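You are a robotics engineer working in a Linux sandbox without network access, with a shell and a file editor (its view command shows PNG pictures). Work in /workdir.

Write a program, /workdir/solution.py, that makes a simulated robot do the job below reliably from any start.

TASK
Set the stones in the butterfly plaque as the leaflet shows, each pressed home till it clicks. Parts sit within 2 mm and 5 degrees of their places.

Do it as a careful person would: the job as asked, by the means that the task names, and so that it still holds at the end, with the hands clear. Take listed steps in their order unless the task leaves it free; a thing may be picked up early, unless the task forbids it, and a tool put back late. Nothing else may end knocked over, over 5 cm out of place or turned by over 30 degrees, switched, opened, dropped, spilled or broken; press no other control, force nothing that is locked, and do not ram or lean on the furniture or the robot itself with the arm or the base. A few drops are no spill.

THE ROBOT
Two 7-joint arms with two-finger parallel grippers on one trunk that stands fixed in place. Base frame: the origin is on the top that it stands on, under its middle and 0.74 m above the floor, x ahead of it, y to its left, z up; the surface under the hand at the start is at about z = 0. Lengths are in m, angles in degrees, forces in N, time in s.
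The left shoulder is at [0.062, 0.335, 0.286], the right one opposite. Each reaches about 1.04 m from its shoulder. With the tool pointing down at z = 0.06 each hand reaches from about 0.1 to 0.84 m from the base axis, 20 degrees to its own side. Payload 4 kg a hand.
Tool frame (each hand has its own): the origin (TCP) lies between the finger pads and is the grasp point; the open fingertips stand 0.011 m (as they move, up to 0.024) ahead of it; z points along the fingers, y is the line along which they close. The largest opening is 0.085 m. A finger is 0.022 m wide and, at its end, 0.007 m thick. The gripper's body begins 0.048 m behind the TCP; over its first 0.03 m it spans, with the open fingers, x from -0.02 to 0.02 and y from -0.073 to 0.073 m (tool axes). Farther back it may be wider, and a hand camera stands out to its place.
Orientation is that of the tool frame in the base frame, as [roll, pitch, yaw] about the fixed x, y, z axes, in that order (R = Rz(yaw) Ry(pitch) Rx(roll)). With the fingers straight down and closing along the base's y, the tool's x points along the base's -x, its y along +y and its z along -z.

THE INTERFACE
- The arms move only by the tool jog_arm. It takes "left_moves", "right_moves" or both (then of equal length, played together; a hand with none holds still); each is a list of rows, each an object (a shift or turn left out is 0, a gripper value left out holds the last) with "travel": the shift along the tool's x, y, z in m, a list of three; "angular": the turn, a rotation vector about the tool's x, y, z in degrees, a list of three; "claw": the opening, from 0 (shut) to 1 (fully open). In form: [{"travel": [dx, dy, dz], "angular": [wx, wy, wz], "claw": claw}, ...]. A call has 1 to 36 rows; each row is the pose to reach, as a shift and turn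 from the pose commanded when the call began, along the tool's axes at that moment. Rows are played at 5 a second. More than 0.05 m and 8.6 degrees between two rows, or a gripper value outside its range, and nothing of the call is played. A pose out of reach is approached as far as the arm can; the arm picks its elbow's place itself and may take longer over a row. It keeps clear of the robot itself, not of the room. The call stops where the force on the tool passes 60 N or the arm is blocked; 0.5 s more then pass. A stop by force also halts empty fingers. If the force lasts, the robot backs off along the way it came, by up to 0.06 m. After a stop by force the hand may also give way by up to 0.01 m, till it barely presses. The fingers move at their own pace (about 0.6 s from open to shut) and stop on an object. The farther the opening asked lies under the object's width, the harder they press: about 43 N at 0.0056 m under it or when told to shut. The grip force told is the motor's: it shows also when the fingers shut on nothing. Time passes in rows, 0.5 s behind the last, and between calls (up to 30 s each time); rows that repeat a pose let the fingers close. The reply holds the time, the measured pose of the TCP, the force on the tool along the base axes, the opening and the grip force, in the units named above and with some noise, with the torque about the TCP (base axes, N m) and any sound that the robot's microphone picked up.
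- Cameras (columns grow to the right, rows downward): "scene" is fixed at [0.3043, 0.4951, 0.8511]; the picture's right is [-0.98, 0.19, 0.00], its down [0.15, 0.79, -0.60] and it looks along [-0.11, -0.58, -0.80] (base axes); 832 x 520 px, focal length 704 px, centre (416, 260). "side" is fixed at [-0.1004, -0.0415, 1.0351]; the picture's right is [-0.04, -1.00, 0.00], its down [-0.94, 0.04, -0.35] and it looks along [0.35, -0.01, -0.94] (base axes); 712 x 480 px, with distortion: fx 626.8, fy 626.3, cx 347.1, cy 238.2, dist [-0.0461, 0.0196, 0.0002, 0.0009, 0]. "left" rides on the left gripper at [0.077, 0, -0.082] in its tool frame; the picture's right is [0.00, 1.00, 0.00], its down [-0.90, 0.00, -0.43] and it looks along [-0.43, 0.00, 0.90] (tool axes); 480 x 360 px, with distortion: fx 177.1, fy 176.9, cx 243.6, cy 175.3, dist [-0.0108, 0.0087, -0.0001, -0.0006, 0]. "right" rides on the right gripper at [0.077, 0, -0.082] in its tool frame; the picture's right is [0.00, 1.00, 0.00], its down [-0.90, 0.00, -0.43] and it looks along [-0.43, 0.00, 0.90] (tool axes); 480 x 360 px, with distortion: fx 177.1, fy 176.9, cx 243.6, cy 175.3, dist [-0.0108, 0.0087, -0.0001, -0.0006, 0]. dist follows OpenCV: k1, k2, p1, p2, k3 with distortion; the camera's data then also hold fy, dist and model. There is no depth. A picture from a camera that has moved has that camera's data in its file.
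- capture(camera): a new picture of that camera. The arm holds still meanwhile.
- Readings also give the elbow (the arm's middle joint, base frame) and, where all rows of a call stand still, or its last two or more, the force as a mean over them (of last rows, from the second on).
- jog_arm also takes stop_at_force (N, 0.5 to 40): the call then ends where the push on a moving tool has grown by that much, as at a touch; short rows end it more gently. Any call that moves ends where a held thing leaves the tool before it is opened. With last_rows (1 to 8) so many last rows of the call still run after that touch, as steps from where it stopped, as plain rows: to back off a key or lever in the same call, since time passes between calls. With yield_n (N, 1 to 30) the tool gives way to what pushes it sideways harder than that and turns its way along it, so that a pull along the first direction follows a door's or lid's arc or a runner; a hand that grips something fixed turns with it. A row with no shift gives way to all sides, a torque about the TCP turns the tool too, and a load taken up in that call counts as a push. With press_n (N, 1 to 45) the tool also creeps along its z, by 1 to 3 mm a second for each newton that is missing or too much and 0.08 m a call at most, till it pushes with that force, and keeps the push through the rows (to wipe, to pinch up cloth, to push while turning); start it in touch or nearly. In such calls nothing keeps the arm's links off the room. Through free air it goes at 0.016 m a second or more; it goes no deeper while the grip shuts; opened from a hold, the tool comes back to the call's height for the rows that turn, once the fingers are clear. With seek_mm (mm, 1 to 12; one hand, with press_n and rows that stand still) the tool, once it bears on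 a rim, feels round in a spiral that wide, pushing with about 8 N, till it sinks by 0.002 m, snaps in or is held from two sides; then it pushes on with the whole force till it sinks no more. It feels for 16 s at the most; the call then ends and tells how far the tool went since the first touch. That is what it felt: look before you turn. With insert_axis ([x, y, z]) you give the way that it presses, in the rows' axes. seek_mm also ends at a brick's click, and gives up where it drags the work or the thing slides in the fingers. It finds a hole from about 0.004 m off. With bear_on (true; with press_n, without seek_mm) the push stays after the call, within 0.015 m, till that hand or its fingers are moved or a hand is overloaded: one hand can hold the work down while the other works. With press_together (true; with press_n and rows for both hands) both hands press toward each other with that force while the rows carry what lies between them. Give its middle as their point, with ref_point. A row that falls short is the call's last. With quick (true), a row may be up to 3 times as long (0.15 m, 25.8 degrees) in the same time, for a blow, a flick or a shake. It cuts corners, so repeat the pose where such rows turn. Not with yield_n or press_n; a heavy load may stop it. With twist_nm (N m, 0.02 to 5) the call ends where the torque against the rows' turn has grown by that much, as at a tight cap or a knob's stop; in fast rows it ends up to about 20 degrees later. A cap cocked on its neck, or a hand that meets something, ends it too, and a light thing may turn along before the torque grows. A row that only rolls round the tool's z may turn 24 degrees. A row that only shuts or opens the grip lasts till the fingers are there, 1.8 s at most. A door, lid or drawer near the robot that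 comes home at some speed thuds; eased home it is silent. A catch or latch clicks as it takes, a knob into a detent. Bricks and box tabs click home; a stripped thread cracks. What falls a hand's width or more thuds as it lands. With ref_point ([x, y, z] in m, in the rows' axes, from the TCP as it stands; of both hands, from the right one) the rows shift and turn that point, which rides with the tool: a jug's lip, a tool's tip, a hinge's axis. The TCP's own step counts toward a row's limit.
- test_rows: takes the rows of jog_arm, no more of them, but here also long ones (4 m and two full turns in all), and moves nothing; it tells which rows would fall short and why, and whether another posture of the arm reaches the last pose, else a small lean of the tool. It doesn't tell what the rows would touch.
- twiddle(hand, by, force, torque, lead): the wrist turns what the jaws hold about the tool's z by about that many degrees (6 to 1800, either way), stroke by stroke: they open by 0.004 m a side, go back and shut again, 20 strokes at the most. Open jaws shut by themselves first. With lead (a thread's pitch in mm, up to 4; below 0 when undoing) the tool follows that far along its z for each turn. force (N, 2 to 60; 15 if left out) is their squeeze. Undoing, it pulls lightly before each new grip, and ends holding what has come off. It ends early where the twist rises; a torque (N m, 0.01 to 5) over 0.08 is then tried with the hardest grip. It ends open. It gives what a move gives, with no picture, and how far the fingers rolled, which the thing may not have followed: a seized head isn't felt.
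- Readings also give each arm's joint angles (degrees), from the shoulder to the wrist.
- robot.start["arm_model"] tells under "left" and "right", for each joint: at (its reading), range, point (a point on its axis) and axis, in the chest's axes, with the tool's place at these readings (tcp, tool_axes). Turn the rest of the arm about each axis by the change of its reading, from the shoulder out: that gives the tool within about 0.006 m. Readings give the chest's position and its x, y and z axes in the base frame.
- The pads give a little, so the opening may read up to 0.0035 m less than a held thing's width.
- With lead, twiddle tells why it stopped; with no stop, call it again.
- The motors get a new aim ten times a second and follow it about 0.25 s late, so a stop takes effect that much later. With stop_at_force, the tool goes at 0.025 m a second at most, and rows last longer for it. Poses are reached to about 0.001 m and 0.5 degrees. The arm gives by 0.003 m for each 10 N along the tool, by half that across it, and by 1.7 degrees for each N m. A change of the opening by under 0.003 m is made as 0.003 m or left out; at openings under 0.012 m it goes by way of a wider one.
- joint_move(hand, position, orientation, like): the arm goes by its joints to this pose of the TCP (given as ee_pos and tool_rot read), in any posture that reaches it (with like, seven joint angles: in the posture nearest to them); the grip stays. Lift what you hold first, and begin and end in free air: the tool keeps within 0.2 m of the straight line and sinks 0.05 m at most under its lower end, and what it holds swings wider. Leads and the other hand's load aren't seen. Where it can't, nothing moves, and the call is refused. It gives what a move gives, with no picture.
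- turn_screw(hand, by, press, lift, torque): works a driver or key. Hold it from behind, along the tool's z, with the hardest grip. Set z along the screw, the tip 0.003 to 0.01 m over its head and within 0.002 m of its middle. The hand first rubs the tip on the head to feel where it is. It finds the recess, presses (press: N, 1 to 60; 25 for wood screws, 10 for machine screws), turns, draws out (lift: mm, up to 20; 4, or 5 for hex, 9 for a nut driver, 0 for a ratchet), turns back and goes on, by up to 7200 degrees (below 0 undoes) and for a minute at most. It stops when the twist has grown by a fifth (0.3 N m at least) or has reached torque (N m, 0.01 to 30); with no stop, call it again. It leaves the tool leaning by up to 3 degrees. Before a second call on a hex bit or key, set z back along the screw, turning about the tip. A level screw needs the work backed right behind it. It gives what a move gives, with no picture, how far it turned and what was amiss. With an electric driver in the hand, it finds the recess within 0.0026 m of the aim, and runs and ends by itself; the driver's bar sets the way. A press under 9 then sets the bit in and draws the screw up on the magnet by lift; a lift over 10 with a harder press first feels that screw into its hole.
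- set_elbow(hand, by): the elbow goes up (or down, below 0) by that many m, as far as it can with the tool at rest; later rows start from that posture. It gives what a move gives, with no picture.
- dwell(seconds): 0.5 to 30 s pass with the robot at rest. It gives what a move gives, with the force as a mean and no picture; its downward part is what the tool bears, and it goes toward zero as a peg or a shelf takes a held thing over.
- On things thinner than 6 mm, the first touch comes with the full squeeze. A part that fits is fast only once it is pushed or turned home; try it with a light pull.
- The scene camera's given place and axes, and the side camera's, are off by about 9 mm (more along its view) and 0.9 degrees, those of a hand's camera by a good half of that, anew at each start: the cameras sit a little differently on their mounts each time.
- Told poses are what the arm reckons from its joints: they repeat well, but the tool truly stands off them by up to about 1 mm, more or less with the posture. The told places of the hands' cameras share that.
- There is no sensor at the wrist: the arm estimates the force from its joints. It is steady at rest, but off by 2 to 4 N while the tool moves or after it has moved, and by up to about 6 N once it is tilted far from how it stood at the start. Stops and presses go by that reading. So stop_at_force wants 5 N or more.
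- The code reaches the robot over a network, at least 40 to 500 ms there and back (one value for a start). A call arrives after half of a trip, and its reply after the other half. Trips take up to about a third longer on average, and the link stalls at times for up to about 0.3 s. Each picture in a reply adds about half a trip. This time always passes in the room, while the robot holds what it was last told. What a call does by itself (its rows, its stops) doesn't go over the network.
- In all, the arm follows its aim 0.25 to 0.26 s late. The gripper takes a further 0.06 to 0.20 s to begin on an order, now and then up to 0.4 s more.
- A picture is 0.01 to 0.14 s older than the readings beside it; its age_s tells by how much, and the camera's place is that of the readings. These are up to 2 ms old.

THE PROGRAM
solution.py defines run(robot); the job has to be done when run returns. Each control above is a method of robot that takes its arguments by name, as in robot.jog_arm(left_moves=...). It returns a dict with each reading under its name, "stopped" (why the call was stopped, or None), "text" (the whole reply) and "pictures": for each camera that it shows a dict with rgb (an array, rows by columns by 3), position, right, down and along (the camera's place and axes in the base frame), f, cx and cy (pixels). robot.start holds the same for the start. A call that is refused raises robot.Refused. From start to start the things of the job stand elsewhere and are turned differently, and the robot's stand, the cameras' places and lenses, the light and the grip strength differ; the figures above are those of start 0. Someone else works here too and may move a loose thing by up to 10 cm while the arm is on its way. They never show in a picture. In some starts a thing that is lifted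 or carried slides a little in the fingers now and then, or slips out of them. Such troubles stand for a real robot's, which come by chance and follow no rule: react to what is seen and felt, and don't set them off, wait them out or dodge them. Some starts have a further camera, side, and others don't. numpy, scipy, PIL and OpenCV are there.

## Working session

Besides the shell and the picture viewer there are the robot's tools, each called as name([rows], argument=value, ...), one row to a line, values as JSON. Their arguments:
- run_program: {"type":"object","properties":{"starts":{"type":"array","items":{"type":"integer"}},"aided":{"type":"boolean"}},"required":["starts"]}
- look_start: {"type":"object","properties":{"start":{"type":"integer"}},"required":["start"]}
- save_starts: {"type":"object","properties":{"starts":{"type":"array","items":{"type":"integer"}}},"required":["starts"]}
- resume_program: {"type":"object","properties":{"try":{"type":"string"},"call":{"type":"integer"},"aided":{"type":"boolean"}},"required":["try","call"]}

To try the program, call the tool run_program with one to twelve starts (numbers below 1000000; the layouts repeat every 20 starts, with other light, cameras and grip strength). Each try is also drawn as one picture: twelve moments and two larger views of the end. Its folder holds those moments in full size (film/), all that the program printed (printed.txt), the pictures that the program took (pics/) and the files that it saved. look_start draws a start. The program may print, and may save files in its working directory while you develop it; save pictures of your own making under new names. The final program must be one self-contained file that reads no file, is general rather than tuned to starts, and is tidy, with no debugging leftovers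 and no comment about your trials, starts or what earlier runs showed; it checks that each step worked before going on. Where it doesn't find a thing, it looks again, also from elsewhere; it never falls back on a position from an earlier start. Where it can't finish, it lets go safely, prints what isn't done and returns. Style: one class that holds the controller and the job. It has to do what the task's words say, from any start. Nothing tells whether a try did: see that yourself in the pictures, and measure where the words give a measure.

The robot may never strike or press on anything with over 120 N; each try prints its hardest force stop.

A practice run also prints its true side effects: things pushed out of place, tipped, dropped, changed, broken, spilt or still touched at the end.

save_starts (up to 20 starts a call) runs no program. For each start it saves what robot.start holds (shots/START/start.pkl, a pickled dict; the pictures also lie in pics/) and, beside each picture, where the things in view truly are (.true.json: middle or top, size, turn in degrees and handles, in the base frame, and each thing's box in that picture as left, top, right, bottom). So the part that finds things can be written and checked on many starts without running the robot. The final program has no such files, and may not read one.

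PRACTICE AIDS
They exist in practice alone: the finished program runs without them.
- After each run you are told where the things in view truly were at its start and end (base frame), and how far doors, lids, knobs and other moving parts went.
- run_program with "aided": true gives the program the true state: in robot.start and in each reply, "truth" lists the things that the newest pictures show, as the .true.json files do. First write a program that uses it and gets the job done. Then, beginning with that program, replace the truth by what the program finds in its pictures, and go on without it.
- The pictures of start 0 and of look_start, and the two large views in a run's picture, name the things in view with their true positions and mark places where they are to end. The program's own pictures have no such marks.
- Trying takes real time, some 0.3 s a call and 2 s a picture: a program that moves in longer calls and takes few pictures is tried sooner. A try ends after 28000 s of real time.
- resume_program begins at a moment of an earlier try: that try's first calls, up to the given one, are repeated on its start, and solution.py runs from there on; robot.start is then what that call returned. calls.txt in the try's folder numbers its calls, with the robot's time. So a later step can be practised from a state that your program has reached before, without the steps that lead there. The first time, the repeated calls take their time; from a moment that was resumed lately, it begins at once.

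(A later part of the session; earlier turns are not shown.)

run_program(starts=[100,101,102,103,104,105,106,107,108,109])

```text
start 100: the program ran to its end; ended at 1435 s after 744 calls; force stops 0; side effects: none; picture: runs/023_start100/film.png
truly, at the start (base frame, m): black round stone middle [0.329, 0.08, 0.008], turned -124.0 degrees; orange oval stone middle [0.188, 0.202, 0.008], turned -78.0 degrees; orange oval stone middle [0.309, -0.256, 0.013], turned 107.0 degrees; teal round stone middle [0.252, 0.161, 0.018], turned 25.0 degrees; pink round stone middle [0.168, 0.082, 0.018], turned 179.0 degrees; purple square stone middle [0.238, 0.113, 0.018], turned -166.0 degrees; white round stone middle [0.114, 0.184, 0.008], turned -69.0 degrees; teal round stone middle [0.167, -0.294, 0.018], turned -57.0 degrees; pink round stone middle [0.241, -0.198, 0.008], turned 2.0 degrees; purple square stone middle [0.155, -0.349, 0.009], turned 150.0 degrees; white round stone middle [0.131, -0.219, 0.008], turned 174.0 degrees; butterfly plaque leaflet middle [0.494, 0.024, 0.133], turned -86.0 degrees; headscarf middle [0.388, -0.568, 0.026], its own corners [[0.467, -0.513, 0.005], [0.434, -0.589, 0.012], [0.344, -0.707, 0.003], [0.31, -0.52, 0.001]], 26% lying open; butterfly plaque middle [0.231, -0.07, 0.027], turned -90.0 degrees; stone board middle [0.22, -0.275, 0.005], turned -90.0 degrees; setting block middle [0.23, -0.07, 0.015], turned -90.0 degrees
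truly, at the end (base frame, m): black round stone middle [0.28, -0.071, 0.034], turned -37.0 degrees; orange oval stone middle [0.24, -0.071, 0.034], turned -90.0 degrees; orange oval stone middle [0.194, -0.071, 0.034], turned -88.0 degrees; teal round stone middle [0.257, -0.113, 0.034], turned 46.0 degrees; pink round stone middle [0.281, -0.147, 0.034], turned 134.0 degrees; purple square stone middle [0.207, -0.035, 0.034], turned -180.0 degrees; white round stone middle [0.177, -0.015, 0.034], turned 35.0 degrees; teal round stone middle [0.257, -0.029, 0.034], turned -96.0 degrees; pink round stone middle [0.281, 0.005, 0.034], turned 133.0 degrees; purple square stone middle [0.207, -0.107, 0.034], turned -91.0 degrees; white round stone middle [0.177, -0.127, 0.034], turned -100.0 degrees
All the stones are set.

start 101: the program ran to its end; ended at 1174 s after 650 calls; force stops 0; side effects: none; picture: runs/023_start101/film.png
truly, at the start (base frame, m): black round stone middle [0.371, 0.007, 0.008], turned -178.0 degrees; orange oval stone middle [0.244, 0.032, 0.018], turned 66.0 degrees; orange oval stone middle [0.442, -0.35, 0.009], turned -153.0 degrees; teal round stone middle [0.407, 0.148, 0.013], turned -127.0 degrees; pink round stone middle [0.313, 0.139, 0.018], turned -64.0 degrees; purple square stone middle [0.365, 0.062, 0.018], turned -127.0 degrees; white round stone middle [0.329, 0.084, 0.018], turned 39.0 degrees; teal round stone middle [0.346, -0.273, 0.018], turned 77.0 degrees; pink round stone middle [0.302, -0.349, 0.018], turned -14.0 degrees; purple square stone middle [0.241, -0.268, 0.018], turned 48.0 degrees; white round stone middle [0.24, -0.391, 0.008], turned 85.0 degrees; headscarf middle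 [0.488, -0.618, 0.026], its own corners [[0.567, -0.563, 0.005], [0.534, -0.639, 0.012], [0.444, -0.758, 0.003], [0.41, -0.57, 0.001]], 26% lying open; butterfly plaque leaflet middle [0.591, -0.15, 0.133], turned -92.0 degrees; butterfly plaque middle [0.331, -0.12, 0.027], turned -90.0 degrees; stone board middle [0.32, 0.085, 0.005], turned -90.0 degrees; setting block middle [0.33, -0.12, 0.015], turned -90.0 degrees
truly, at the end (base frame, m): black round stone middle [0.38, -0.12, 0.034], turned -45.0 degrees; orange oval stone middle [0.294, -0.121, 0.034], turned 92.0 degrees; orange oval stone middle [0.34, -0.12, 0.034], turned 91.0 degrees; teal round stone middle [0.357, -0.162, 0.034], turned 177.0 degrees; pink round stone middle [0.382, -0.196, 0.034], turned 1.0 degrees; purple square stone middle [0.307, -0.157, 0.034], turned -180.0 degrees; white round stone middle [0.278, -0.177, 0.034], turned 54.0 degrees; teal round stone middle [0.357, -0.078, 0.034], turned 87.0 degrees; pink round stone middle [0.38, -0.044, 0.034], turned -63.0 degrees; purple square stone middle [0.307, -0.085, 0.034], turned 90.0 degrees; white round stone middle [0.277, -0.065, 0.034], turned 67.0 degrees
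Step 3: the right hand did not arrive
All the stones are set.

start 102: the program ran to its end; ended at 1512 s after 810 calls; force stops 0; side effects: none; picture: runs/023_start102/film.png
truly, at the start (base frame, m): black round stone middle [0.427, 0.086, 0.008], turned 144.0 degrees; orange oval stone middle [0.4, 0.215, 0.008], turned -101.0 degrees; orange oval stone middle [0.368, -0.33, 0.018], turned -147.0 degrees; teal round stone middle [0.268, 0.169, 0.018], turned -180.0 degrees; pink round stone middle [0.262, 0.095, 0.018], turned 74.0 degrees; purple square stone middle [0.363, 0.11, 0.018], turned 25.0 degrees; white round stone middle [0.423, 0.137, 0.008], turned -152.0 degrees; teal round stone middle [0.408, -0.247, 0.013], turned 99.0 degrees; pink round stone middle [0.303, -0.208, 0.008], turned 131.0 degrees; purple square stone middle [0.345, -0.259, 0.018], turned 83.0 degrees; white round stone middle [0.213, -0.258, 0.008], turned 108.0 degrees; stone board middle [0.32, -0.275, 0.005], turned -90.0 degrees; butterfly plaque leaflet middle [0.587, -0.055, 0.133], turned -86.0 degrees; headscarf middle [0.488, -0.568, 0.026], its own corners [[0.567, -0.513, 0.005], [0.534, -0.589, 0.012], [0.444, -0.708, 0.003], [0.41, -0.52, 0.001]], 26% lying open; butterfly plaque middle [0.331, -0.07, 0.027], turned -90.0 degrees; stone board middle [0.32, 0.128, 0.005], turned -92.0 degrees
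truly, at the end (base frame, m): black round stone middle [0.38, -0.071, 0.034], turned -126.0 degrees; orange oval stone middle [0.294, -0.071, 0.034], turned -88.0 degrees; orange oval stone middle [0.34, -0.071, 0.034], turned -88.0 degrees; teal round stone middle [0.357, -0.029, 0.034], turned -112.0 degrees; pink round stone middle [0.381, -0.147, 0.034], turned 142.0 degrees; purple square stone middle [0.307, -0.035, 0.034], turned 0.0 degrees; white round stone middle [0.277, -0.127, 0.034], turned 177.0 degrees; teal round stone middle [0.357, -0.113, 0.034], turned 99.0 degrees; pink round stone middle [0.381, 0.005, 0.034], turned 96.0 degrees; purple square stone middle [0.307, -0.107, 0.034], turned 90.0 degrees; white round stone middle [0.277, -0.015, 0.034], turned -153.0 degrees
Step 3: the left arm was stopped on its way
Trying another way: the left hand did not arrive
Step 10: the left hand did not arrive
All the stones are set.

start 103: the program ran to its end; ended at 1609 s after 768 calls; force stops 0; side effects: none; picture: runs/023_start103/film.png
truly, at the start (base frame, m): black round stone middle [0.262, 0.215, 0.018], turned 61.0 degrees; orange oval stone middle [0.132, 0.301, 0.008], turned -60.0 degrees; orange oval stone middle [0.288, -0.267, 0.008], turned 101.0 degrees; teal round stone middle [0.312, 0.187, 0.013], turned -58.0 degrees; pink round stone middle [0.131, 0.247, 0.008], turned 149.0 degrees; purple square stone middle [0.231, 0.249, 0.018], turned 74.0 degrees; white round stone middle [0.229, 0.287, 0.018], turned -172.0 degrees; teal round stone middle [0.221, -0.182, 0.018], turned -91.0 degrees; pink round stone middle [0.31, -0.192, 0.008], turned -41.0 degrees; purple square stone middle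 [0.125, -0.228, 0.008], turned -61.0 degrees; white round stone middle [0.196, -0.109, 0.008], turned -24.0 degrees; butterfly plaque leaflet middle [0.482, 0.088, 0.133], turned -98.0 degrees; butterfly plaque middle [0.231, 0.03, 0.027], turned -90.0 degrees; setting block middle [0.23, 0.03, 0.015], turned -90.0 degrees; stone board middle [0.22, -0.175, 0.005], turned -90.0 degrees; stone board middle [0.22, 0.235, 0.005], turned -90.0 degrees
truly, at the end (base frame, m): black round stone middle [0.28, 0.03, 0.034], turned 65.0 degrees; orange oval stone middle [0.24, 0.03, 0.034], turned -88.0 degrees; orange oval stone middle [0.194, 0.03, 0.034], turned 91.0 degrees; teal round stone middle [0.258, -0.012, 0.034], turned -96.0 degrees; pink round stone middle [0.282, -0.046, 0.034], turned -174.0 degrees; purple square stone middle [0.207, 0.066, 0.034], turned 0.0 degrees; white round stone middle [0.178, -0.027, 0.034], turned 118.0 degrees; teal round stone middle [0.257, 0.072, 0.034], turned -97.0 degrees; pink round stone middle [0.281, 0.106, 0.034], turned 15.0 degrees; purple square stone middle [0.208, -0.006, 0.034], turned -90.0 degrees; white round stone middle [0.177, 0.085, 0.034], turned 25.0 degrees
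Step 1: the orange stone is not where it was seen
Step 7: the left hand did not arrive
All the stones are set.

start 104: the program ran to its end; ended at 1437 s after 718 calls; force stops 0; side effects: none; picture: runs/023_start104/film.png
truly, at the start (base frame, m): black round stone middle [0.349, 0.158, 0.008], turned 162.0 degrees; orange oval stone middle [0.369, 0.271, 0.018], turned 71.0 degrees; orange oval stone middle [0.206, -0.146, 0.008], turned -28.0 degrees; teal round stone middle [0.32, 0.261, 0.018], turned -90.0 degrees; pink round stone middle [0.299, 0.193, 0.018], turned -126.0 degrees; purple square stone middle [0.417, 0.219, 0.009], turned -52.0 degrees; white round stone middle [0.26, 0.158, 0.008], turned 98.0 degrees; teal round stone middle [0.309, -0.241, 0.013], turned 106.0 degrees; pink round stone middle [0.321, -0.101, 0.008], turned -7.0 degrees; purple square stone middle [0.396, -0.185, 0.018], turned -54.0 degrees; white round stone middle [0.25, -0.12, 0.018], turned 97.0 degrees; butterfly plaque leaflet middle [0.597, -0.012, 0.133], turned -87.0 degrees; stone board middle [0.32, -0.175, 0.005], turned -90.0 degrees; butterfly plaque middle [0.331, 0.03, 0.027], turned -90.0 degrees; setting block middle [0.33, 0.03, 0.015], turned -90.0 degrees; stone board middle [0.32, 0.235, 0.005], turned -90.0 degrees
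truly, at the end (base frame, m): black round stone middle [0.38, 0.03, 0.034], turned 89.0 degrees; orange oval stone middle [0.294, 0.029, 0.034], turned 91.0 degrees; orange oval stone middle [0.34, 0.03, 0.034], turned -89.0 degrees; teal round stone middle [0.357, -0.012, 0.034], turned -99.0 degrees; pink round stone middle [0.382, -0.046, 0.034], turned -77.0 degrees; purple square stone middle [0.307, -0.006, 0.034], turned 0.0 degrees; white round stone middle [0.277, 0.085, 0.034], turned 133.0 degrees; teal round stone middle [0.357, 0.072, 0.034], turned 112.0 degrees; pink round stone middle [0.381, 0.106, 0.034], turned -101.0 degrees; purple square stone middle [0.307, 0.066, 0.034], turned -90.0 degrees; white round stone middle [0.278, -0.027, 0.034], turned 112.0 degrees
Step 4: the teal stone is not where it was seen
All the stones are set.

start 105: the program ran to its end; ended at 949 s after 527 calls; force stops 0; side effects: none; picture: runs/023_start105/film.png
truly, at the start (base frame, m): black round stone middle [0.346, 0.13, 0.018], turned -108.0 degrees; orange oval stone middle [0.334, 0.097, 0.018], turned -91.0 degrees; orange oval stone middle [0.21, -0.207, 0.009], turned 0.0 degrees; teal round stone middle [0.229, 0.191, 0.018], turned 62.0 degrees; pink round stone middle [0.261, 0.1, 0.018], turned 74.0 degrees; purple square stone middle [0.314, 0.142, 0.018], turned -88.0 degrees; white round stone middle [0.354, 0.194, 0.008], turned 23.0 degrees; teal round stone middle [0.19, -0.33, 0.018], turned 120.0 degrees; pink round stone middle [0.284, -0.222, 0.018], turned -137.0 degrees; purple square stone middle [0.244, -0.292, 0.018], turned -80.0 degrees; white round stone middle [0.355, -0.316, 0.008], turned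 -48.0 degrees; butterfly plaque leaflet middle [0.539, 0.056, 0.133], turned -93.0 degrees; stone board middle [0.276, 0.136, 0.005], turned -98.0 degrees; stone board middle [0.263, -0.279, 0.005], turned -86.0 degrees; butterfly plaque middle [0.281, -0.07, 0.027], turned -90.0 degrees; setting block middle [0.28, -0.07, 0.015], turned -90.0 degrees
truly, at the end (base frame, m): black round stone middle [0.329, -0.07, 0.034], turned -94.0 degrees; orange oval stone middle [0.243, -0.071, 0.034], turned -89.0 degrees; orange oval stone middle [0.289, -0.07, 0.034], turned -89.0 degrees; teal round stone middle [0.307, -0.112, 0.034], turned 63.0 degrees; pink round stone middle [0.331, -0.146, 0.034], turned 137.0 degrees; purple square stone middle [0.257, -0.107, 0.034], turned -90.0 degrees; white round stone middle [0.227, -0.127, 0.034], turned -12.0 degrees; teal round stone middle [0.306, -0.028, 0.034], turned 112.0 degrees; pink round stone middle [0.33, 0.006, 0.034], turned -151.0 degrees; purple square stone middle [0.256, -0.035, 0.034], turned -90.0 degrees; white round stone middle [0.226, -0.015, 0.034], turned -98.0 degrees
All the stones are set.

start 106: the program ran to its end; ended at 1260 s after 579 calls; force stops 0; side effects: none; picture: runs/023_start106/film.png
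truly, at the start (base frame, m): black round stone middle [0.321, 0.222, 0.018], turned 141.0 degrees; orange oval stone middle [0.443, 0.223, 0.009], turned 74.0 degrees; orange oval stone middle [0.259, -0.155, 0.018], turned 92.0 degrees; teal round stone middle [0.409, 0.177, 0.013], turned -87.0 degrees; pink round stone middle [0.192, 0.198, 0.008], turned -90.0 degrees; purple square stone middle [0.287, 0.247, 0.018], turned -11.0 degrees; white round stone middle [0.226, 0.274, 0.008], turned -92.0 degrees; teal round stone middle [0.365, -0.216, 0.018], turned -87.0 degrees; pink round stone middle [0.284, -0.197, 0.018], turned 3.0 degrees; purple square stone middle [0.291, -0.118, 0.018], turned -66.0 degrees; white round stone middle [0.23, -0.247, 0.008], turned 166.0 degrees; butterfly plaque leaflet middle [0.577, -0.029, 0.133], turned -81.0 degrees; stone board middle [0.32, 0.235, 0.005], turned -90.0 degrees; stone board middle [0.307, -0.165, 0.005], turned -85.0 degrees; butterfly plaque middle [0.331, 0.03, 0.027], turned -90.0 degrees; setting block middle [0.33, 0.03, 0.015], turned -90.0 degrees
truly, at the end (base frame, m): black round stone middle [0.38, 0.029, 0.034], turned 96.0 degrees; orange oval stone middle [0.34, 0.029, 0.034], turned -89.0 degrees; orange oval stone middle [0.294, 0.029, 0.034], turned 91.0 degrees; teal round stone middle [0.357, -0.013, 0.034], turned -78.0 degrees; pink round stone middle [0.381, -0.047, 0.034], turned -37.0 degrees; purple square stone middle [0.307, 0.065, 0.034], turned 0.0 degrees; white round stone middle [0.277, -0.027, 0.034], turned 34.0 degrees; teal round stone middle [0.357, 0.071, 0.034], turned -86.0 degrees; pink round stone middle [0.381, 0.105, 0.034], turned 36.0 degrees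; purple square stone middle [0.307, -0.007, 0.034], turned -90.0 degrees; white round stone middle [0.277, 0.085, 0.034], turned 116.0 degrees
All the stones are set.

start 107: the program ran to its end; ended at 1253 s after 698 calls; force stops 0; side effects: none; picture: runs/023_start107/film.png
truly, at the start (base frame, m): black round stone middle [0.272, 0.214, 0.008], turned -174.0 degrees; orange oval stone middle [0.259, 0.087, 0.018], turned 4.0 degrees; orange oval stone middle [0.229, -0.262, 0.011], turned -9.0 degrees; teal round stone middle [0.279, 0.16, 0.018], turned -105.0 degrees; pink round stone middle [0.212, 0.171, 0.008], turned -138.0 degrees; purple square stone middle [0.395, 0.11, 0.018], turned 75.0 degrees; white round stone middle [0.353, 0.098, 0.018], turned -164.0 degrees; teal round stone middle [0.409, -0.278, 0.013], turned 100.0 degrees; pink round stone middle [0.433, -0.191, 0.008], turned 132.0 degrees; purple square stone middle [0.215, -0.314, 0.009], turned 0.0 degrees; white round stone middle [0.321, -0.289, 0.018], turned 37.0 degrees; butterfly plaque leaflet middle [0.578, 0.041, 0.133], turned -97.0 degrees; stone board middle [0.319, 0.142, 0.005], turned -82.0 degrees; butterfly plaque middle [0.331, -0.07, 0.027], turned -90.0 degrees; setting block middle [0.33, -0.07, 0.015], turned -90.0 degrees; stone board middle [0.32, -0.275, 0.005], turned -90.0 degrees
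truly, at the end (base frame, m): black round stone middle [0.381, -0.07, 0.034], turned 163.0 degrees; orange oval stone middle [0.295, -0.07, 0.034], turned 91.0 degrees; orange oval stone middle [0.341, -0.07, 0.034], turned 91.0 degrees; teal round stone middle [0.358, -0.112, 0.034], turned -139.0 degrees; pink round stone middle [0.382, -0.146, 0.034], turned 173.0 degrees; purple square stone middle [0.308, -0.034, 0.034], turned 90.0 degrees; white round stone middle [0.278, -0.014, 0.034], turned 166.0 degrees; teal round stone middle [0.358, -0.028, 0.034], turned 157.0 degrees; pink round stone middle [0.382, 0.006, 0.034], turned -118.0 degrees; purple square stone middle [0.308, -0.106, 0.034], turned 0.0 degrees; white round stone middle [0.278, -0.126, 0.034], turned 31.0 degrees
Trying another way: the left hand did not arrive
Step 6: the purple stone is not where it was seen
All the stones are set.

start 108: the program ran to its end; ended at 1686 s after 905 calls; force stops 0; side effects: none; picture: runs/023_start108/film.png
truly, at the start (base frame, m): black round stone middle [0.228, 0.251, 0.018], turned 132.0 degrees; orange oval stone middle [0.3, 0.219, 0.009], turned 62.0 degrees; orange oval stone middle [0.312, -0.235, 0.009], turned 91.0 degrees; teal round stone middle [0.281, 0.26, 0.018], turned 166.0 degrees; pink round stone middle [0.188, 0.235, 0.018], turned -129.0 degrees; purple square stone middle [0.114, 0.283, 0.008], turned 21.0 degrees; white round stone middle [0.225, 0.192, 0.018], turned -84.0 degrees; teal round stone middle [0.126, -0.206, 0.013], turned -118.0 degrees; pink round stone middle [0.208, -0.212, 0.018], turned 42.0 degrees; purple square stone middle [0.123, -0.113, 0.009], turned -34.0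 degrees; white round stone middle [0.194, -0.11, 0.008], turned -178.0 degrees; butterfly plaque leaflet middle [0.48, -0.015, 0.133], turned -82.0 degrees; butterfly plaque middle [0.231, 0.03, 0.027], turned -90.0 degrees; setting block middle [0.23, 0.03, 0.015], turned -90.0 degrees; stone board middle [0.217, -0.18, 0.005], turned -89.0 degrees; stone board middle [0.209, 0.239, 0.005], turned -101.0 degrees
truly, at the end (base frame, m): black round stone middle [0.28, 0.029, 0.034], turned 155.0 degrees; orange oval stone middle [0.24, 0.03, 0.034], turned 90.0 degrees; orange oval stone middle [0.194, 0.031, 0.034], turned 90.0 degrees; teal round stone middle [0.257, 0.072, 0.034], turned 85.0 degrees; pink round stone middle [0.282, 0.105, 0.034], turned 145.0 degrees; purple square stone middle [0.206, -0.006, 0.034], turned -1.0 degrees; white round stone middle [0.177, 0.087, 0.034], turned -131.0 degrees; teal round stone middle [0.256, -0.012, 0.034], turned -63.0 degrees; pink round stone middle [0.28, -0.047, 0.034], turned 129.0 degrees; purple square stone middle [0.207, 0.066, 0.034], turned 179.0 degrees; white round stone middle [0.176, -0.025, 0.034], turned -47.0 degrees
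Step 10: the left arm was stopped on its way
Step 10: the left arm was stopped on its way
Step 10: the left hand did not arrive
All the stones are set.

start 109: the program ran to its end; ended at 1509 s after 828 calls; force stops 0; side effects: none; picture: runs/023_start109/film.png
truly, at the start (base frame, m): black round stone middle [0.293, 0.107, 0.008], turned -147.0 degrees; orange oval stone middle [0.351, 0.137, 0.018], turned 144.0 degrees; orange oval stone middle [0.363, -0.144, 0.008], turned -100.0 degrees; teal round stone middle [0.231, 0.226, 0.013], turned 35.0 degrees; pink round stone middle [0.408, 0.219, 0.008], turned -33.0 degrees; purple square stone middle [0.346, 0.207, 0.018], turned -76.0 degrees; white round stone middle [0.318, 0.252, 0.008], turned 29.0 degrees; teal round stone middle [0.264, -0.321, 0.008], turned 164.0 degrees; pink round stone middle [0.39, -0.269, 0.018], turned 150.0 degrees; purple square stone middle [0.31, -0.193, 0.018], turned 130.0 degrees; white round stone middle [0.41, -0.24, 0.008], turned 83.0 degrees; butterfly plaque leaflet middle [0.582, -0.125, 0.133], turned -86.0 degrees; stone board middle [0.32, 0.185, 0.005], turned -90.0 degrees; butterfly plaque middle [0.331, -0.02, 0.027], turned -90.0 degrees; setting block middle [0.33, -0.02, 0.015], turned -90.0 degrees; stone board middle [0.317, -0.225, 0.005], turned -94.0 degrees
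truly, at the end (base frame, m): black round stone middle [0.38, -0.019, 0.034], turned 79.0 degrees; orange oval stone middle [0.294, -0.019, 0.034], turned -89.0 degrees; orange oval stone middle [0.34, -0.019, 0.034], turned -89.0 degrees; teal round stone middle [0.357, -0.061, 0.034], turned -23.0 degrees; pink round stone middle [0.38, 0.057, 0.034], turned -149.0 degrees; purple square stone middle [0.307, -0.055, 0.034], turned -90.0 degrees; white round stone middle [0.277, -0.075, 0.034], turned -13.0 degrees; teal round stone middle [0.356, 0.023, 0.034], turned 127.0 degrees; pink round stone middle [0.381, -0.095, 0.034], turned -168.0 degrees; purple square stone middle [0.306, 0.017, 0.034], turned 180.0 degrees; white round stone middle [0.276, 0.037, 0.034], turned -151.0 degrees
Step 2: the left hand did not arrive
Step 3: the right hand did not arrive
All the stones are set.
```

```bash
cd /workdir; ls runs/023_start108 runs/023_start108/film | head -40; head -c 600 runs/023_start108/calls.txt; echo; grep -v "^ *[0-9]* *[0-9.]* *s* *\(jog_arm\|capture\|joint_move\)" runs/023_start108/calls.txt | head; sed -n '/def send/,/def park/p' src/d_move.py
```

```text
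runs/023_start108:
calls.txt
film
film.png
pics
printed.txt
solution.py

runs/023_start108/film:
00_0s.png
01_51s.png
02_90s.png
03_174s.png
04_281s.png
05_396s.png
06_605s.png
07_792s.png
08_980s.png
09_1213s.png
10_1423s.png
11_1686s.png
1 1.4 s jog_arm
2 2.8 s jog_arm
3 6.8 s joint_move
4 10.7 s joint_move
5 11.9 s jog_arm
6 19.7 s joint_move
7 20.9 s jog_arm
8 23.5 s joint_move
9 25.9 s joint_move
10 27.1 s jog_arm
11 27.2 s capture
12 29.2 s jog_arm
13 29.3 s capture
14 31.8 s jog_arm
15 31.9 s capture
16 33.8 s jog_arm
17 33.9 s capture
18 38.7 s joint_move
19 39.9 s jog_arm
20 40.0 s capture
21 46.0 s joint_move
22 47.2 s jog_arm
23 47.2 s capture
24 51.5 s joint_move
25 52.7 s jog_arm
26 52.7 s capture
27 56.9 s joint_move
28 60.8 s joint_move
29 62.2 s jog_arm
30 62.3 s capture
31 70.3 s joint_move
32 71.5 s jog_arm
33 
    def send(self, poses, opening=None, **options):
        """Plays the poses as rows and tells whether they ran to their end."""
        hand = self.hand
        poses = shifted(poses, -self.drift[hand])
        steps = np.linalg.inv(self.ordered[hand]) @ poses
        rows = [dict(travel=step[:3, 3].tolist(), angular=np.degrees(turn_vector(step[:3, :3])).tolist())
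                for step in steps]
        if opening is not None:
            rows[0]["claw"] = float(np.clip(opening / WIDEST, 0, 1))
        self.reply = self.robot.jog_arm(**{hand + "_moves": rows}, **options)
        text = self.reply["text"]
        self.ordered[hand] = self.told(hand) if self.reply["stopped"] or "short by" in text else poses[-1]
        sounds = text.partition("heard:")[2].partition("\n")[0]
        if "snap" in sounds or "pop" in sounds:
            self.clicked = sounds.rfind("snap") > sounds.rfind("pop")
        return not self.reply["stopped"]

    def aim(self):
        return shifted(self.ordered[self.hand], self.drift[self.hand])

    def jog(self, goal, opening=None, stride=0.045, **options):
        """Goes straight to the goal, easing in at the end; False if the call was stopped."""
        distance, angle = apart(self.aim(), goal)
        count = max(1, int(np.ceil(max(distance / stride, angle / 8))))
        shares = np.r_[np.arange(1, count), count - 0.25, count, count] / count
        return self.send(between(self.aim(), goal, shares), opening, **options)

    def move(self, goal, opening=None):
        """Jogs through free air and makes sure that the hand arrived."""
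        went = self.jog(goal, opening)
        distance, angle = apart(self.tool(), goal)
        if not went or distance > 0.005 or angle > 3:
            self.ordered[self.hand] = self.told(self.hand)
            raise RuntimeError("the %s hand did not arrive" % self.hand)

    def set_opening(self, opening):
        self.send(self.aim()[None], opening)

    def swing(self, first, last):
        """Goes from posture to posture by the joints, in pieces over which the tool hardly bows."""
        span = np.degrees(np.abs(last - first)[:6].max())
        if span < 70 and self.take_posture(last):
            return
        if span < 15:
            raise RuntimeError("the %s arm found no way" % self.hand)
        self.swing(first, (first + last) / 2)
        self.swing((first + last) / 2, last)

    def take_posture(self, joints):
        """Moves by the joints; False if the robot refuses to."""
        goal = forward(self.arms[self.hand], joints[None])[0][0]
        angles = Rotation.from_matrix(goal[:3, :3]).as_euler("xyz", degrees=True)
        try:
            self.reply = self.robot.joint_move(hand=self.hand, position=goal[:3, 3].tolist(),
                                               orientation=angles.tolist(), like=np.degrees(joints).tolist())
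        except self.robot.Refused:
            return False
        self.ordered[self.hand] = self.told(self.hand)
        if self.reply["stopped"]:
            raise RuntimeError("the %s arm was stopped on its way" % self.hand)
        return True

    def ways_out(self, joints):
        """Clear straight jogs from a posture into freer air, as their shifts and last postures."""
        arm = self.arms[self.hand]
        tool = forward(arm, joints[None])[0][0]
        inward = unit(np.array([0.3, 0, tool[2, 3] + 0.1]) - tool[:3, 3])
        shifts = [0.04 * Z, 0.07 * inward, 0.1 * Z, 0.15 * inward, 0.2 * Z]
        paths = [slide(arm, joints, shifted(tool, shift)) for shift in shifts]
        return [(np.zeros(3), joints)] + [(shift, path[-1]) for shift, path in zip(shifts, paths)
                                          if path is not None and roomy(self.room_at(path), 0.008).all()]

    def detour(self, outs, backs):
        """Grows clear joint paths from both ends toward postures high over the table, till two meet."""
        hubs, _ = postures(self.arms[self.hand], pose(
            self.random.uniform([0.18, -0.35, 0.15], [0.42, 0.35, 0.5], (400, 3)),
            downward(*self.random.uniform([0, -60], [360, 60], (400, 2)).T)))
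        hubs = hubs[np.argsort(length(hubs - outs[0][1]) + length(hubs - backs[0][1]))]
        hubs = hubs[self.room_at(hubs) > 0.035]
        trees = [[[shift, joints] for shift, joints in ends] for ends in (outs, backs)]
        for hub in hubs[:300:3]:
            met = []
            for tree in trees:
                for branch in sorted(tree, key=lambda branch: length(branch[-1] - hub))[:3]:
                    path = joint_path(branch[-1], hub)
                    free = roomy(self.room_at(path), 0.018).cumprod().sum()
                    if free == len(path):
                        met.append(branch + [hub])
                        tree.append(met[-1])
                        break
                    if free > 12:
                        tree.append(branch + [path[free - 6]])
            if len(met) == 2:
                return met[0][0], met[0][2:] + met[1][-2:0:-1], met[1][0]
        raise RuntimeError("no clear way for the %s hand" % self.hand)

    def travel(self, goal, posture):
        """Takes the hand from free air to the goal, in about the given posture, clear of everything."""
        arm, here, start = self.arms[self.hand], self.tool(), self.joints()

        def can_jog(first, *tools):
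            for tool in tools:
                path = slide(arm, first, tool)
                if not self.is_clear(path, 0.008):
                    return False
                first = path[-1]
            return np.abs(first - posture).max() < 0.3 and is_handy(arm, first)

        if can_jog(start, goal):
            return self.move(goal)
        outs, backs = self.ways_out(start), self.ways_out(posture)
        for (out, first), (back, last) in sorted(product(outs, backs),
                                                 key=lambda pair: length(pair[0][0]) + length(pair[1][0])):
            stops = [] if can_jog(first, shifted(goal, back), goal) else [last]
            if not stops or self.is_clear(joint_path(first, last), 0.018):
                break
        else:
            out, stops, back = self.detour(outs, backs)
        if out.any():
            self.move(shifted(here, out))
        for joints in stops:
            self.swing(self.joints(), joints)
        if back.any() and not stops:
            self.move(shifted(goal, back))
        self.move(goal)

    def parking(self, hand):
```

View /workdir/runs/023_start108/film.png

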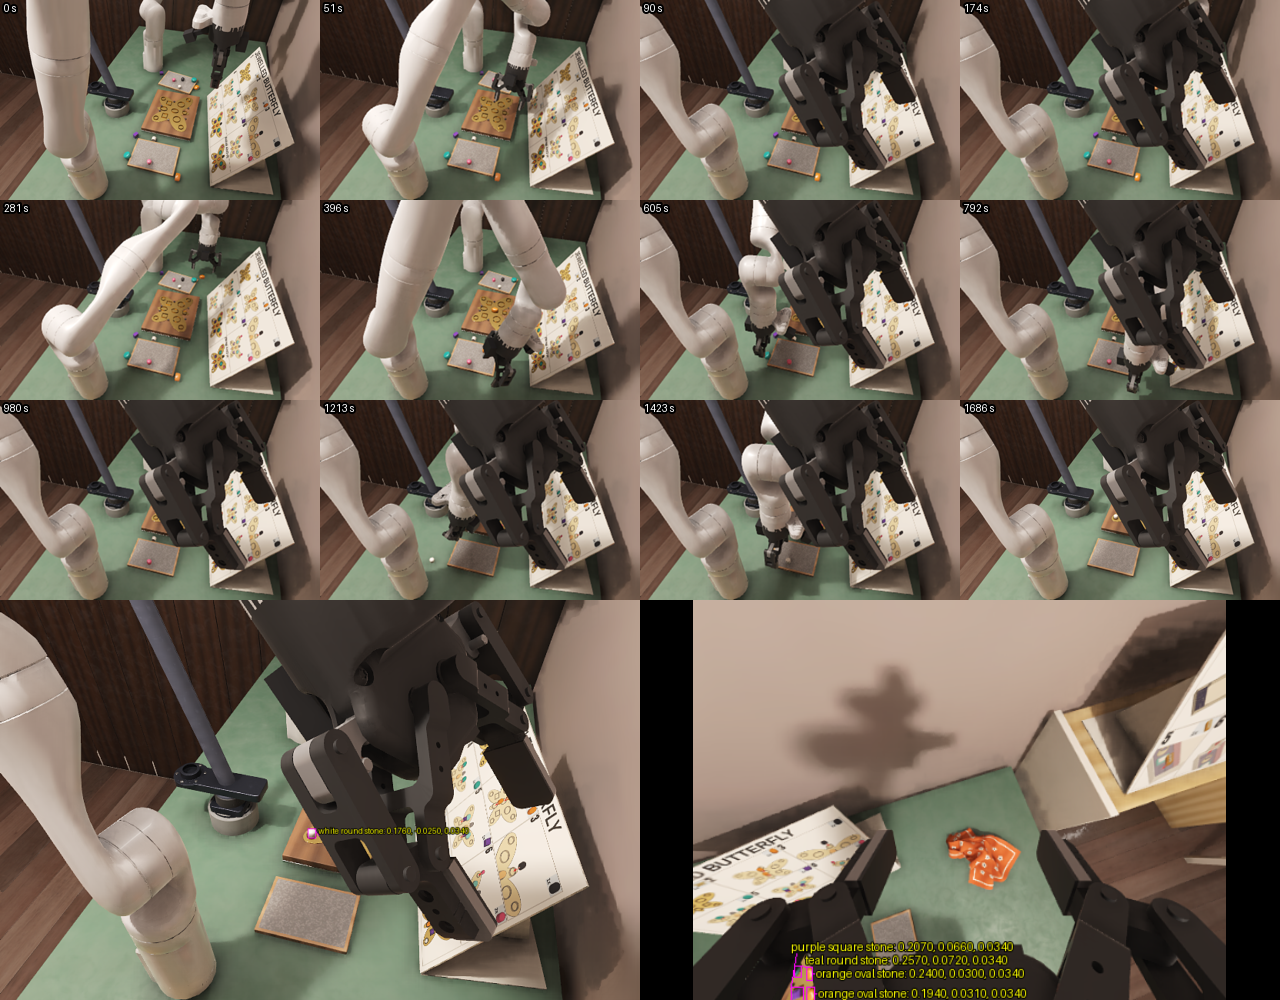

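```bash
cd /workdir && sed -n '1,/def send/p' src/d_move.py; sed -n '/def parking/,$p' src/d_move.py; grep -h "STOP" runs/01[2-5]_*/log.txt | cut -c12- | sed 's/[0-9.]\+/N/g' | sort | uniq -c | sort -rn | head; awk '{$1="";$2="";print}' runs/023_start108/calls.txt | sort | uniq -c | sort -rn | head
```

```text
class Jeweller:
    """The controller of the two arms, and the job."""

    def __init__(self, robot):
        self.robot, self.reply = robot, robot.start
        self.troubles = (RuntimeError, ValueError, cv2.error, robot.Refused)
        self.arms = {hand: arm_model(robot.start, hand) for hand in HANDS}
        self.drift = {hand: np.zeros(3) for hand in HANDS}
        self.mount = {hand: np.zeros(6) for hand in HANDS}
        self.white = {hand: np.zeros(3, np.float32) for hand in HANDS}
        self.ordered = {hand: self.told(hand) for hand in HANDS}
        self.hand = "left"
        self.plaque = self.block = self.leaflet = self.held = None
        self.boards, self.loose, self.phantoms = [], [], []
        self.done = self.mishaps = 0
        self.clicked = False
        self.random = np.random.default_rng(0)

    # ------------------------------------------------------------ readings

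    def told(self, hand):
        rotation = Rotation.from_euler("xyz", self.reply[hand + "_tool_rot"], degrees=True)
        return pose(self.reply[hand + "_ee_pos"], rotation.as_matrix())

    def tool(self):
        """The working hand's pose, in step with the place that its camera tells."""
        return shifted(self.told(self.hand), self.drift[self.hand])

    def joints(self, hand=None):
        return np.radians(self.reply[(hand or self.hand) + "_joint angles"])

    def opening(self):
        return self.reply[self.hand + "_opening"]

    def force(self):
        return np.array(self.reply[self.hand + "_ft_force"])

    # ------------------------------------------------------------ what is in the way

    def furniture(self):
        """The robot's stand, the table with what stands on it, and the bounds of the work space."""
        bodies = [solid(pose([0, 0, -1]), [3, 3, 1]), slab(pose([-0.025, 0, 0]), [0.105, 0.05], 0.14),
                  solid(pose([-0.014, 0, 0.13], about(Y, -14.5)), [0.03, 0.03, 1], 0.03)]
        for arm in self.arms.values():
            x, y = arm.points[0, :2]
            bodies += [solid(pose([x, y, z]), [radius, radius, half], radius)
                       for z, half, radius in ((0, 0.08, 0.057), (0, 0.3, 0.05), (0.286, 0.07, 0.075))]
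        if self.block is None:
            return bodies + [slab(pose([1.45, 0, 0]), [1, 3], 0.29), slab(pose(), [3, 3], 0.12)]
        x, y = self.block[:2, 3]
        bodies += [slab(self.block, BLOCK_HALF, PLAQUE_TOP),
                   slab(pose([x + 1.34, 0, 0]), [1, 3], 3), slab(pose([-1.02, 0, 0]), [1, 3], 0.3)]
        for side in (1, -1):
            bodies += [slab(pose([0, y + side * 1.69, 0]), [3, 1], 3),
                       slab(pose([x + 1, y + side * 1.42, 0]), [1, 1], 0.08)]
        bodies += [slab(board, BOARD_HALF, BOARD_TOP) for board in self.boards]
        foot = pose([x + 0.12, y, 0]) if self.leaflet is None else self.leaflet
        return bodies + [solid(foot @ pose(rotation=about(Y, LEAFLET_LEAN)) @ pose([0.997, 0, 0]),
                               [1, 1 if self.leaflet is None else LEAFLET_HALF + 0.012, 0.31])]

    def seat(self, step):
        """The stone of that step as it is to sit in the plaque."""
        kind, x, y = STEPS[step]
        return Record(kind=kind, pose=self.plaque @ pose([x * MM, y * MM, PLAQUE_TOP + STONE_HEIGHT / 2]))

    def is_set(self, place):
        """Whether the place is that of a stone that is already set."""
        return any(length((self.seat(step).pose[:3, 3] - place)[:2]) < 0.007 for step in range(self.done))

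    def stones(self, but=None):
        stones = self.loose + [self.seat(step) for step in range(self.done)]
        return [stone_solid(stone) for stone in stones if stone is not but and stone is not self.held]

    def obstacles(self, but=None):
        empty = [self.seat(step) for step in range(self.done, len(STEPS)) if self.block is not None]
        rims = [slab(seat.pose, STONE_HALF[seat.kind] + 0.002, RIM_TOP) for seat in empty]
        return self.furniture() + self.stones(but) + rims

    def floors(self):
        """What a stone may lie on or lean against, besides the table."""
        return [slab(board, BOARD_HALF, BOARD_TOP) for board in self.boards] + [
            slab(self.block, BLOCK_HALF, (BLOCK_TOP + PLAQUE_TOP) / 2), slab(self.plaque, PLAQUE_HALF, RIM_TOP)]

    def arm_balls(self, hand, joints):
        tools, points, _ = forward(self.arms[hand], joints)
        centres, radii = link_balls(points)
        balls = np.vstack([HAND_BALLS, [0, 0, -0.02, 0.06]])
        return np.concatenate([centres, placed(tools, balls[:, :3])], axis=1), np.r_[radii, balls[:, 3]]

    def arm_room(self, hand, joints, other=None):
        """The arm's least distance from the furniture, from itself and from the other arm."""
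        centres, radii = self.arm_balls(hand, joints)
        room = np.min([(distance_to(body, centres[:, :12]) - radii[:12]).min(axis=1)
                       for body in self.furniture()], axis=0)
        own = length(centres[:, 12:, None] - centres[:, None, :4]) - radii[12:, None] - radii[:4]
        idle = "left" if hand == "right" else "right"
        if other is None:
            other = self.joints(idle) if hand == self.hand else self.parking(idle)[1]
        there, sizes = self.arm_balls(idle, other[None])
        across = length(centres[:, :, None] - there[0]) - radii[:, None] - sizes
        return np.min([room, own.min(axis=(1, 2)) + 0.01, across.min(axis=(1, 2))], axis=0)

    def room_at(self, path):
        """The room round the working hand and its arm, for each posture."""
        tools = forward(self.arms[self.hand], path)[0]
        return np.minimum(hand_room(tools, self.opening(), self.obstacles(), bool(self.held)),
                          self.arm_room(self.hand, path) + 0.018)

    def is_clear(self, path, margin):
        """Whether the path keeps the margin, except where it leaves or enters a tight place."""
        if path is None:
            return False
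        room = self.room_at(path)
        return np.all(roomy(room, margin) | roomy(room[::-1], margin)[::-1])

    def reachable(self, hand, goals, start=None):
        """For each goal the handiest clear posture, and its cost, which is infinite if there is none."""
        start = self.joints(hand) if start is None else start
        best, cost = np.zeros((len(goals), 7)), np.full(len(goals), np.inf)
        joints, index = postures(self.arms[hand], goals) if len(goals) else ([], [])
        if len(joints):
            low, high = self.arms[hand].limits
            cramped = (0.35 - np.minimum(joints - low, high - joints)).clip(0).sum(axis=1)
            room = self.arm_room(hand, joints)
            costs = (0.3 * np.abs(joints - start).max(axis=1) + 0.5 * np.abs(joints[:, 2])
                     + 3 * cramped + 20 * (0.03 - room).clip(0) + (joints[:, 5] < 0) + (hand != self.hand))
            for i in np.argsort(-costs):
                if room[i] > 0.012:
                    best[index[i]], cost[index[i]] = joints[i], costs[i]
        return best, cost

    # ------------------------------------------------------------ moving

    def send(self, poses, opening=None, **options):
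    def parking(self, hand):
        joints = np.radians([-18, -22, 0, 95, 0, 65, 0])
        return forward(self.arms[hand], joints[None])[0][0], joints

    def park(self):
        if np.abs(self.joints() - self.parking(self.hand)[1]).max() > 0.15:
            self.travel(*self.parking(self.hand))

    def use(self, hand):
        """Makes that hand the working one, after the other has made room."""
        if hand != self.hand:
            self.park()
            self.hand = hand

    def make_room(self):
        """Draws both hands up and back from where they start, and parks them."""
        for hand in HANDS:
            self.hand = hand
            place = self.tool()[:3, 3]
            self.move(pose([min(place[0], 0.38), place[1], 0.40], self.tool()[:3, :3]), WIDEST)
        for hand in sorted(HANDS, key=lambda hand: -HANDS[hand] * self.told(hand)[1, 3]):
            self.hand = hand
            self.park()
      4  STOP joint_move stopped (left hand): the held thing left the tool; the commanded pose is now the measured one
      3  STOP jog_arm stopped in row N (left hand): the held thing left the tool; the commanded pose is now the measured one
      2  STOP jog_arm stopped in row N (right hand): the held thing left the tool; the commanded pose is now the measured one
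      1  STOP joint_move stopped (right hand): the held thing left the tool; the commanded pose is now the measured one
    579   s jog_arm
    200   s capture
    126   s joint_move
```

```bash
cd /workdir && cat src/e_look.py
```

```text
    # ------------------------------------------------------------ looking

    def look(self):
        """Takes a picture with the working hand's camera."""
        hand = self.hand
        picture = self.robot.capture(camera=hand)["pictures"][hand]
        axes = np.array([picture["right"], picture["down"], picture["along"]]).T
        told = pose(picture["position"], Rotation.from_matrix(axes).as_matrix())
        self.drift[hand] = told[:3, 3] - placed(self.told(hand), CAMERA_MOUNT[None])[0]
        view = Record(hand=hand, told=told, camera=mounted(told, self.mount[hand]), rgb=picture["rgb"],
                      tint=tints(picture["rgb"]) - self.white[hand],
                      focal=np.array([picture["f"], picture.get("fy", picture["f"])]),
                      centre=np.array([picture["cx"], picture["cy"]]),
                      dist=np.array(picture.get("dist", np.zeros(5)), float))
        view.free = free_pixels(view, self.tool(), self.opening(), 5 if self.mount[hand].any() else 16)
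        return view

    def look_from(self, tools, worth, hands):
        """A picture from that of the tool poses whose worth best pays for getting there; None if there is none."""
        choices = []
        for hand in hands:
            joints, cost = self.reachable(hand, tools)
            choices += [(cost[i] - worth[i], hand, tools[i], joints[i]) for i in np.flatnonzero(np.isfinite(cost))]
        for _, hand, tool, joints in sorted(choices, key=lambda choice: choice[0])[:15:5]:
            try:
                self.use(hand)
                self.travel(tool, joints)
                return self.look()
            except RuntimeError as trouble:
                print("Trying another way:", trouble)
        return None

    def view_of(self, target, heights, earlier=(), stone=None, hands=HANDS,
                headings=HEADINGS, leans=(-20, 0, 25, 45)):
        """A picture of the target from a handy side that the earlier views don't show, or None.

        The first view is a steep one.  The heights are those that the tool may take.
        """
        plans = np.array(list(product(headings, leans, heights, (-0.7, -0.3, 0.2, 0.6, 1.05),
                                      (0, 0.45, -0.45, 0.9, -0.9), [1])), float)
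        rotation = downward(plans[:, 0], plans[:, 1])
        rise = plans[:, 2] + (rotation @ CAMERA_MOUNT)[:, 2] - target[2]
        sides = (about(Z, plans[:, 0]) @ plans[:, 3:, None])[..., 0]
        eyes = target + rise[:, None] * sides
        tools = pose(eyes - rotation @ CAMERA_MOUNT, rotation)
        local = (sides[:, None] @ rotation @ about(Y, -CAMERA_TILT))[:, 0]
        low, aside = -local[:, 0] / local[:, 2], np.abs(local[:, 1] / local[:, 2])
        good = (rise > 0.06) & (low > -0.6) & (aside < 0.95) & (low < np.where(aside < 0.1, 0.45, -0.05))
        good[good] = hand_room(tools[good], WIDEST, self.obstacles()) > 0.012
        if stone is not None and good.any():
            good[good] = in_sight(eyes[good], target[None], self.obstacles(but=stone), 0.01)
        if earlier:
            known = unit(np.array([view.camera[:3, 3] for view in earlier]) - target)
            novelty = np.arccos((unit(sides) @ known.T).max(axis=1).clip(-1, 1)).clip(0, 0.8) / 0.8
        else:
            novelty = 1 / length(sides) ** 2
        worth = 4 * novelty * np.sqrt(rise.min().clip(0.08) / length(eyes - target))
        return self.look_from(tools[good], worth[good] + self.chance(good.sum()), hands)

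    def chance(self, shape):
        """Noise on the choices, so that what went wrong is not tried again in just the same way."""
        return self.random.uniform(0, 0.3 * min(self.mishaps, 3), shape)

    def place_plaque(self, frame):
        self.plaque, self.block = frame, frame @ pose([-PLAQUE_AHEAD, 0, 0])

    def overview(self):
        """Finds the plaque and the leaflet from high above, and returns the picture."""
        places = [(0.3, y, 0.33) for y in (0, 0.12, -0.12)]
        if self.block is not None:
            places = [(*(self.block[:2, 3] + shift), 0.3) for shift in ((0.06, 0), (0.02, 0.08), (0.02, -0.08))]
        for place in places:
            view = self.look_from(pose(place, downward(np.array([0, 15, -15]))), [3, 0, 0], HANDS)
            if view is not None:
                if not self.white[view.hand].any():
                    view.tint -= np.median(view.tint[60:200, 60:420], axis=(0, 1))
                plaque = find_plaque(view)
                if plaque is not None:
                    self.place_plaque(plaque)
                    leaflet = find_leaflet(view, self.block)
                    self.leaflet = self.leaflet if leaflet is None else leaflet
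                    return view
        raise RuntimeError("the plaque is not in sight")

    def calibrate(self, hand):
        """Finds how the hand's camera sits on its mount, and how it renders the mat, from views of the plaque."""
        views, frame, mount = [], self.plaque, np.zeros(6)
        for heading, lean, heights in CALIBRATION_VIEWS:
            view = self.view_of(self.plaque[:3, 3] + PLAQUE_TOP * Z, heights, views[-1:] if lean else (), hands=[hand],
                                headings=HANDS[hand] * (heading + np.array([-15, 0, 15])), leans=[lean])
            if view is not None:
                view.camera = mounted(view.told, mount)
                views.append(view)
                fit = fit_outline(views, brightness, plaque_outline, frame,
                                  (10, 7, 4, 3, 2) if len(views) < 4 else (4, 3, 2), mount=mount)
                frame, mount = fit.frame, fit.mount
        if len(views) < 4 or fit.share < 0.75:
            raise RuntimeError("the %s camera's views of the plaque do not agree" % hand)
        self.place_plaque(frame)
        self.white[hand] = np.median([mat_tint(view, self.block) for view in views], axis=0).astype(np.float32)
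        self.mount[hand] = mount

    def survey(self, wide):
        """Finds everything on the table anew; a wide survey takes in the block and the table's far parts."""
        views = [self.overview()]
        spots = [(-0.09, 0.19), (0, 0.13), (0.09, 0.19), (0, 0.28)] + [(-0.1, 0.32), (0.08, 0.32), (-0.1, 0.04),
                                                                      (0.06, 0.04)] * wide
        for side, (x, y) in product(np.array([1, -1]) * HANDS[self.hand], spots):
            views.append(self.view_of(self.block[:3, 3] + [x, side * y, 0], (0.13, 0.16), leans=(0, 15)))
        self.take_stock([view for view in views if view is not None], wide)

    def take_stock(self, views, wide):
        """Finds the boards and the loose stones in the views, no more of a kind than are still to be set."""
        self.boards, self.loose = find_boards(views, self.block), []
        points = level_grid((0.26, 0.45) if wide else (0.18, 0.36), 0.003).reshape(-1, 3) + self.block[:3, 3]
        points[:, 2] = level_under(points, self.floors()[:-1]) + 0.009
        free = np.min([distance_to(body, points) for body in self.furniture() + self.stones()], axis=0) > 0.005
        spotted = spot_stones(views, points[free & (wide | (points[:, 2] < BLOCK_TOP))])
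        for kinds in [[kind] for kind in STONE_HUES] + [["black", "white"]]:
            wanted = [kind for kind, _, _ in STEPS[self.done:] if kind in kinds]
            stones, kept = [stone for stone in spotted if stone.kind in kinds][:4 * len(wanted)], []
            for stone in stones:
                self.confirm(stone, views)
            for stone in sorted(stones, key=lambda stone: -stone.credit):
                place = stone.pose[:3, 3]
                known = self.is_set(place) or any(length(other.pose[:3, 3] - place) < 0.011
                                                  for other in self.loose + kept)
                if len(kept) < len(wanted) and not known:
                    kept.append(stone)
            for stone, kind in zip(sorted(kept, key=lambda stone: -stone.shade), wanted[::-1]):
                stone.kind = kind
            self.loose += kept

    def confirm(self, stone, views):
        """Fits a spotted stone to the nearest views that show it, and adds to its credit by how well that goes."""
        centre, bodies = stone.pose[None, :3, 3], self.furniture()

        def hindrance(view):
            eye = view.camera[:3, 3]
            shown = sample(view.free, project(view, centre)) * in_sight(eye, centre, bodies, 0.01)
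            return (length(eye - centre) - shown)[0]

        views = sorted(views, key=hindrance)[:4]
        fit = fit_stone(stone.kind, centre[0], views, self.floors())
        stone.pose, stone.shade = fit.pose, shade_of(fit, views)
        stone.credit += 5 * fit.score - sum(length(fit.pose[:3, 3] - phantom) < 0.012 for phantom in self.phantoms)

    def recheck_boards(self, views, place):
        """Measures the boards near the place again, as these views show them."""
        for i, board in enumerate(self.boards):
            if distance_to(slab(board, BOARD_HALF, BOARD_TOP), place) < 0.04:
                fit = fit_outline(views, redness, board_outline, board, (5, 3, 2),
                                  [slab(self.block, BLOCK_HALF, BLOCK_TOP)])
                if fit.share > 0.5 and fit.count > 60:
                    self.boards[i] = fit.frame

    def add_view(self, views, stone, place):
        """Adds a close view of the stone from a new side; tells whether there was one."""
        view = self.view_of(place, (0.055, 0.075, 0.10), views, stone, [views[0].hand] if views else HANDS)
        views += [view] * (view is not None)
        return view is not None

    def measure(self, stone):
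        """Looks at a stone from side after side till it is plain how it lies."""
        views, fit, guess = [], None, stone.pose[:3, 3]
        least = 0.2 if stone.kind in STONE_HUES else 0.16 - 0.02 * min(self.mishaps, 4)
        while len(views) < 7 and self.add_view(views, stone, guess):
            if len(views) == 2:
                points = guess + level_grid([0.024] * 2, 0.002).reshape(-1, 3)
                alike = [other.pose[:3, 3] for other in spot_stones(views, points, 2)
                         if other.kind == stone.kind.replace("black", "white") and not self.is_set(other.pose[:3, 3])]
                if alike:
                    guess = min(alike, key=lambda place: length(place - guess))
                elif stone.kind in STONE_HUES and guess[2] < BLOCK_TOP:
                    break
            if len(views) >= 3:
                self.recheck_boards(views, guess)
                fit = fit_stone(stone.kind, guess, views, self.floors(), stone.expected)
                if fit.score < least - 0.05 or fit.lead > (0.16 if len(views) == 3 else 0.1):
                    break
        if fit is None or fit.score < least or self.is_set(fit.pose[:3, 3]):
            self.phantoms.append(stone.pose[:3, 3])
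            raise RuntimeError("the %s stone is not where it was seen" % stone.kind)
        stone.pose, stone.measured, stone.doubtful = fit.pose, True, fit.lead < 0.05 and not stone.doubtful
        if stone.kind not in STONE_HUES:
            stone.kind = "white" if shade_of(stone, views) > -0.16 else "black"
        if stone.kind == "orange" and tilt_of(stone.pose) < 10:
            for _ in range(len(views), 7):
                self.add_view(views, stone, guess)
            stone.pose = stone.pose @ pose(rotation=about(Z, oval_twist(stone, views, self.obstacles(but=stone))))
```

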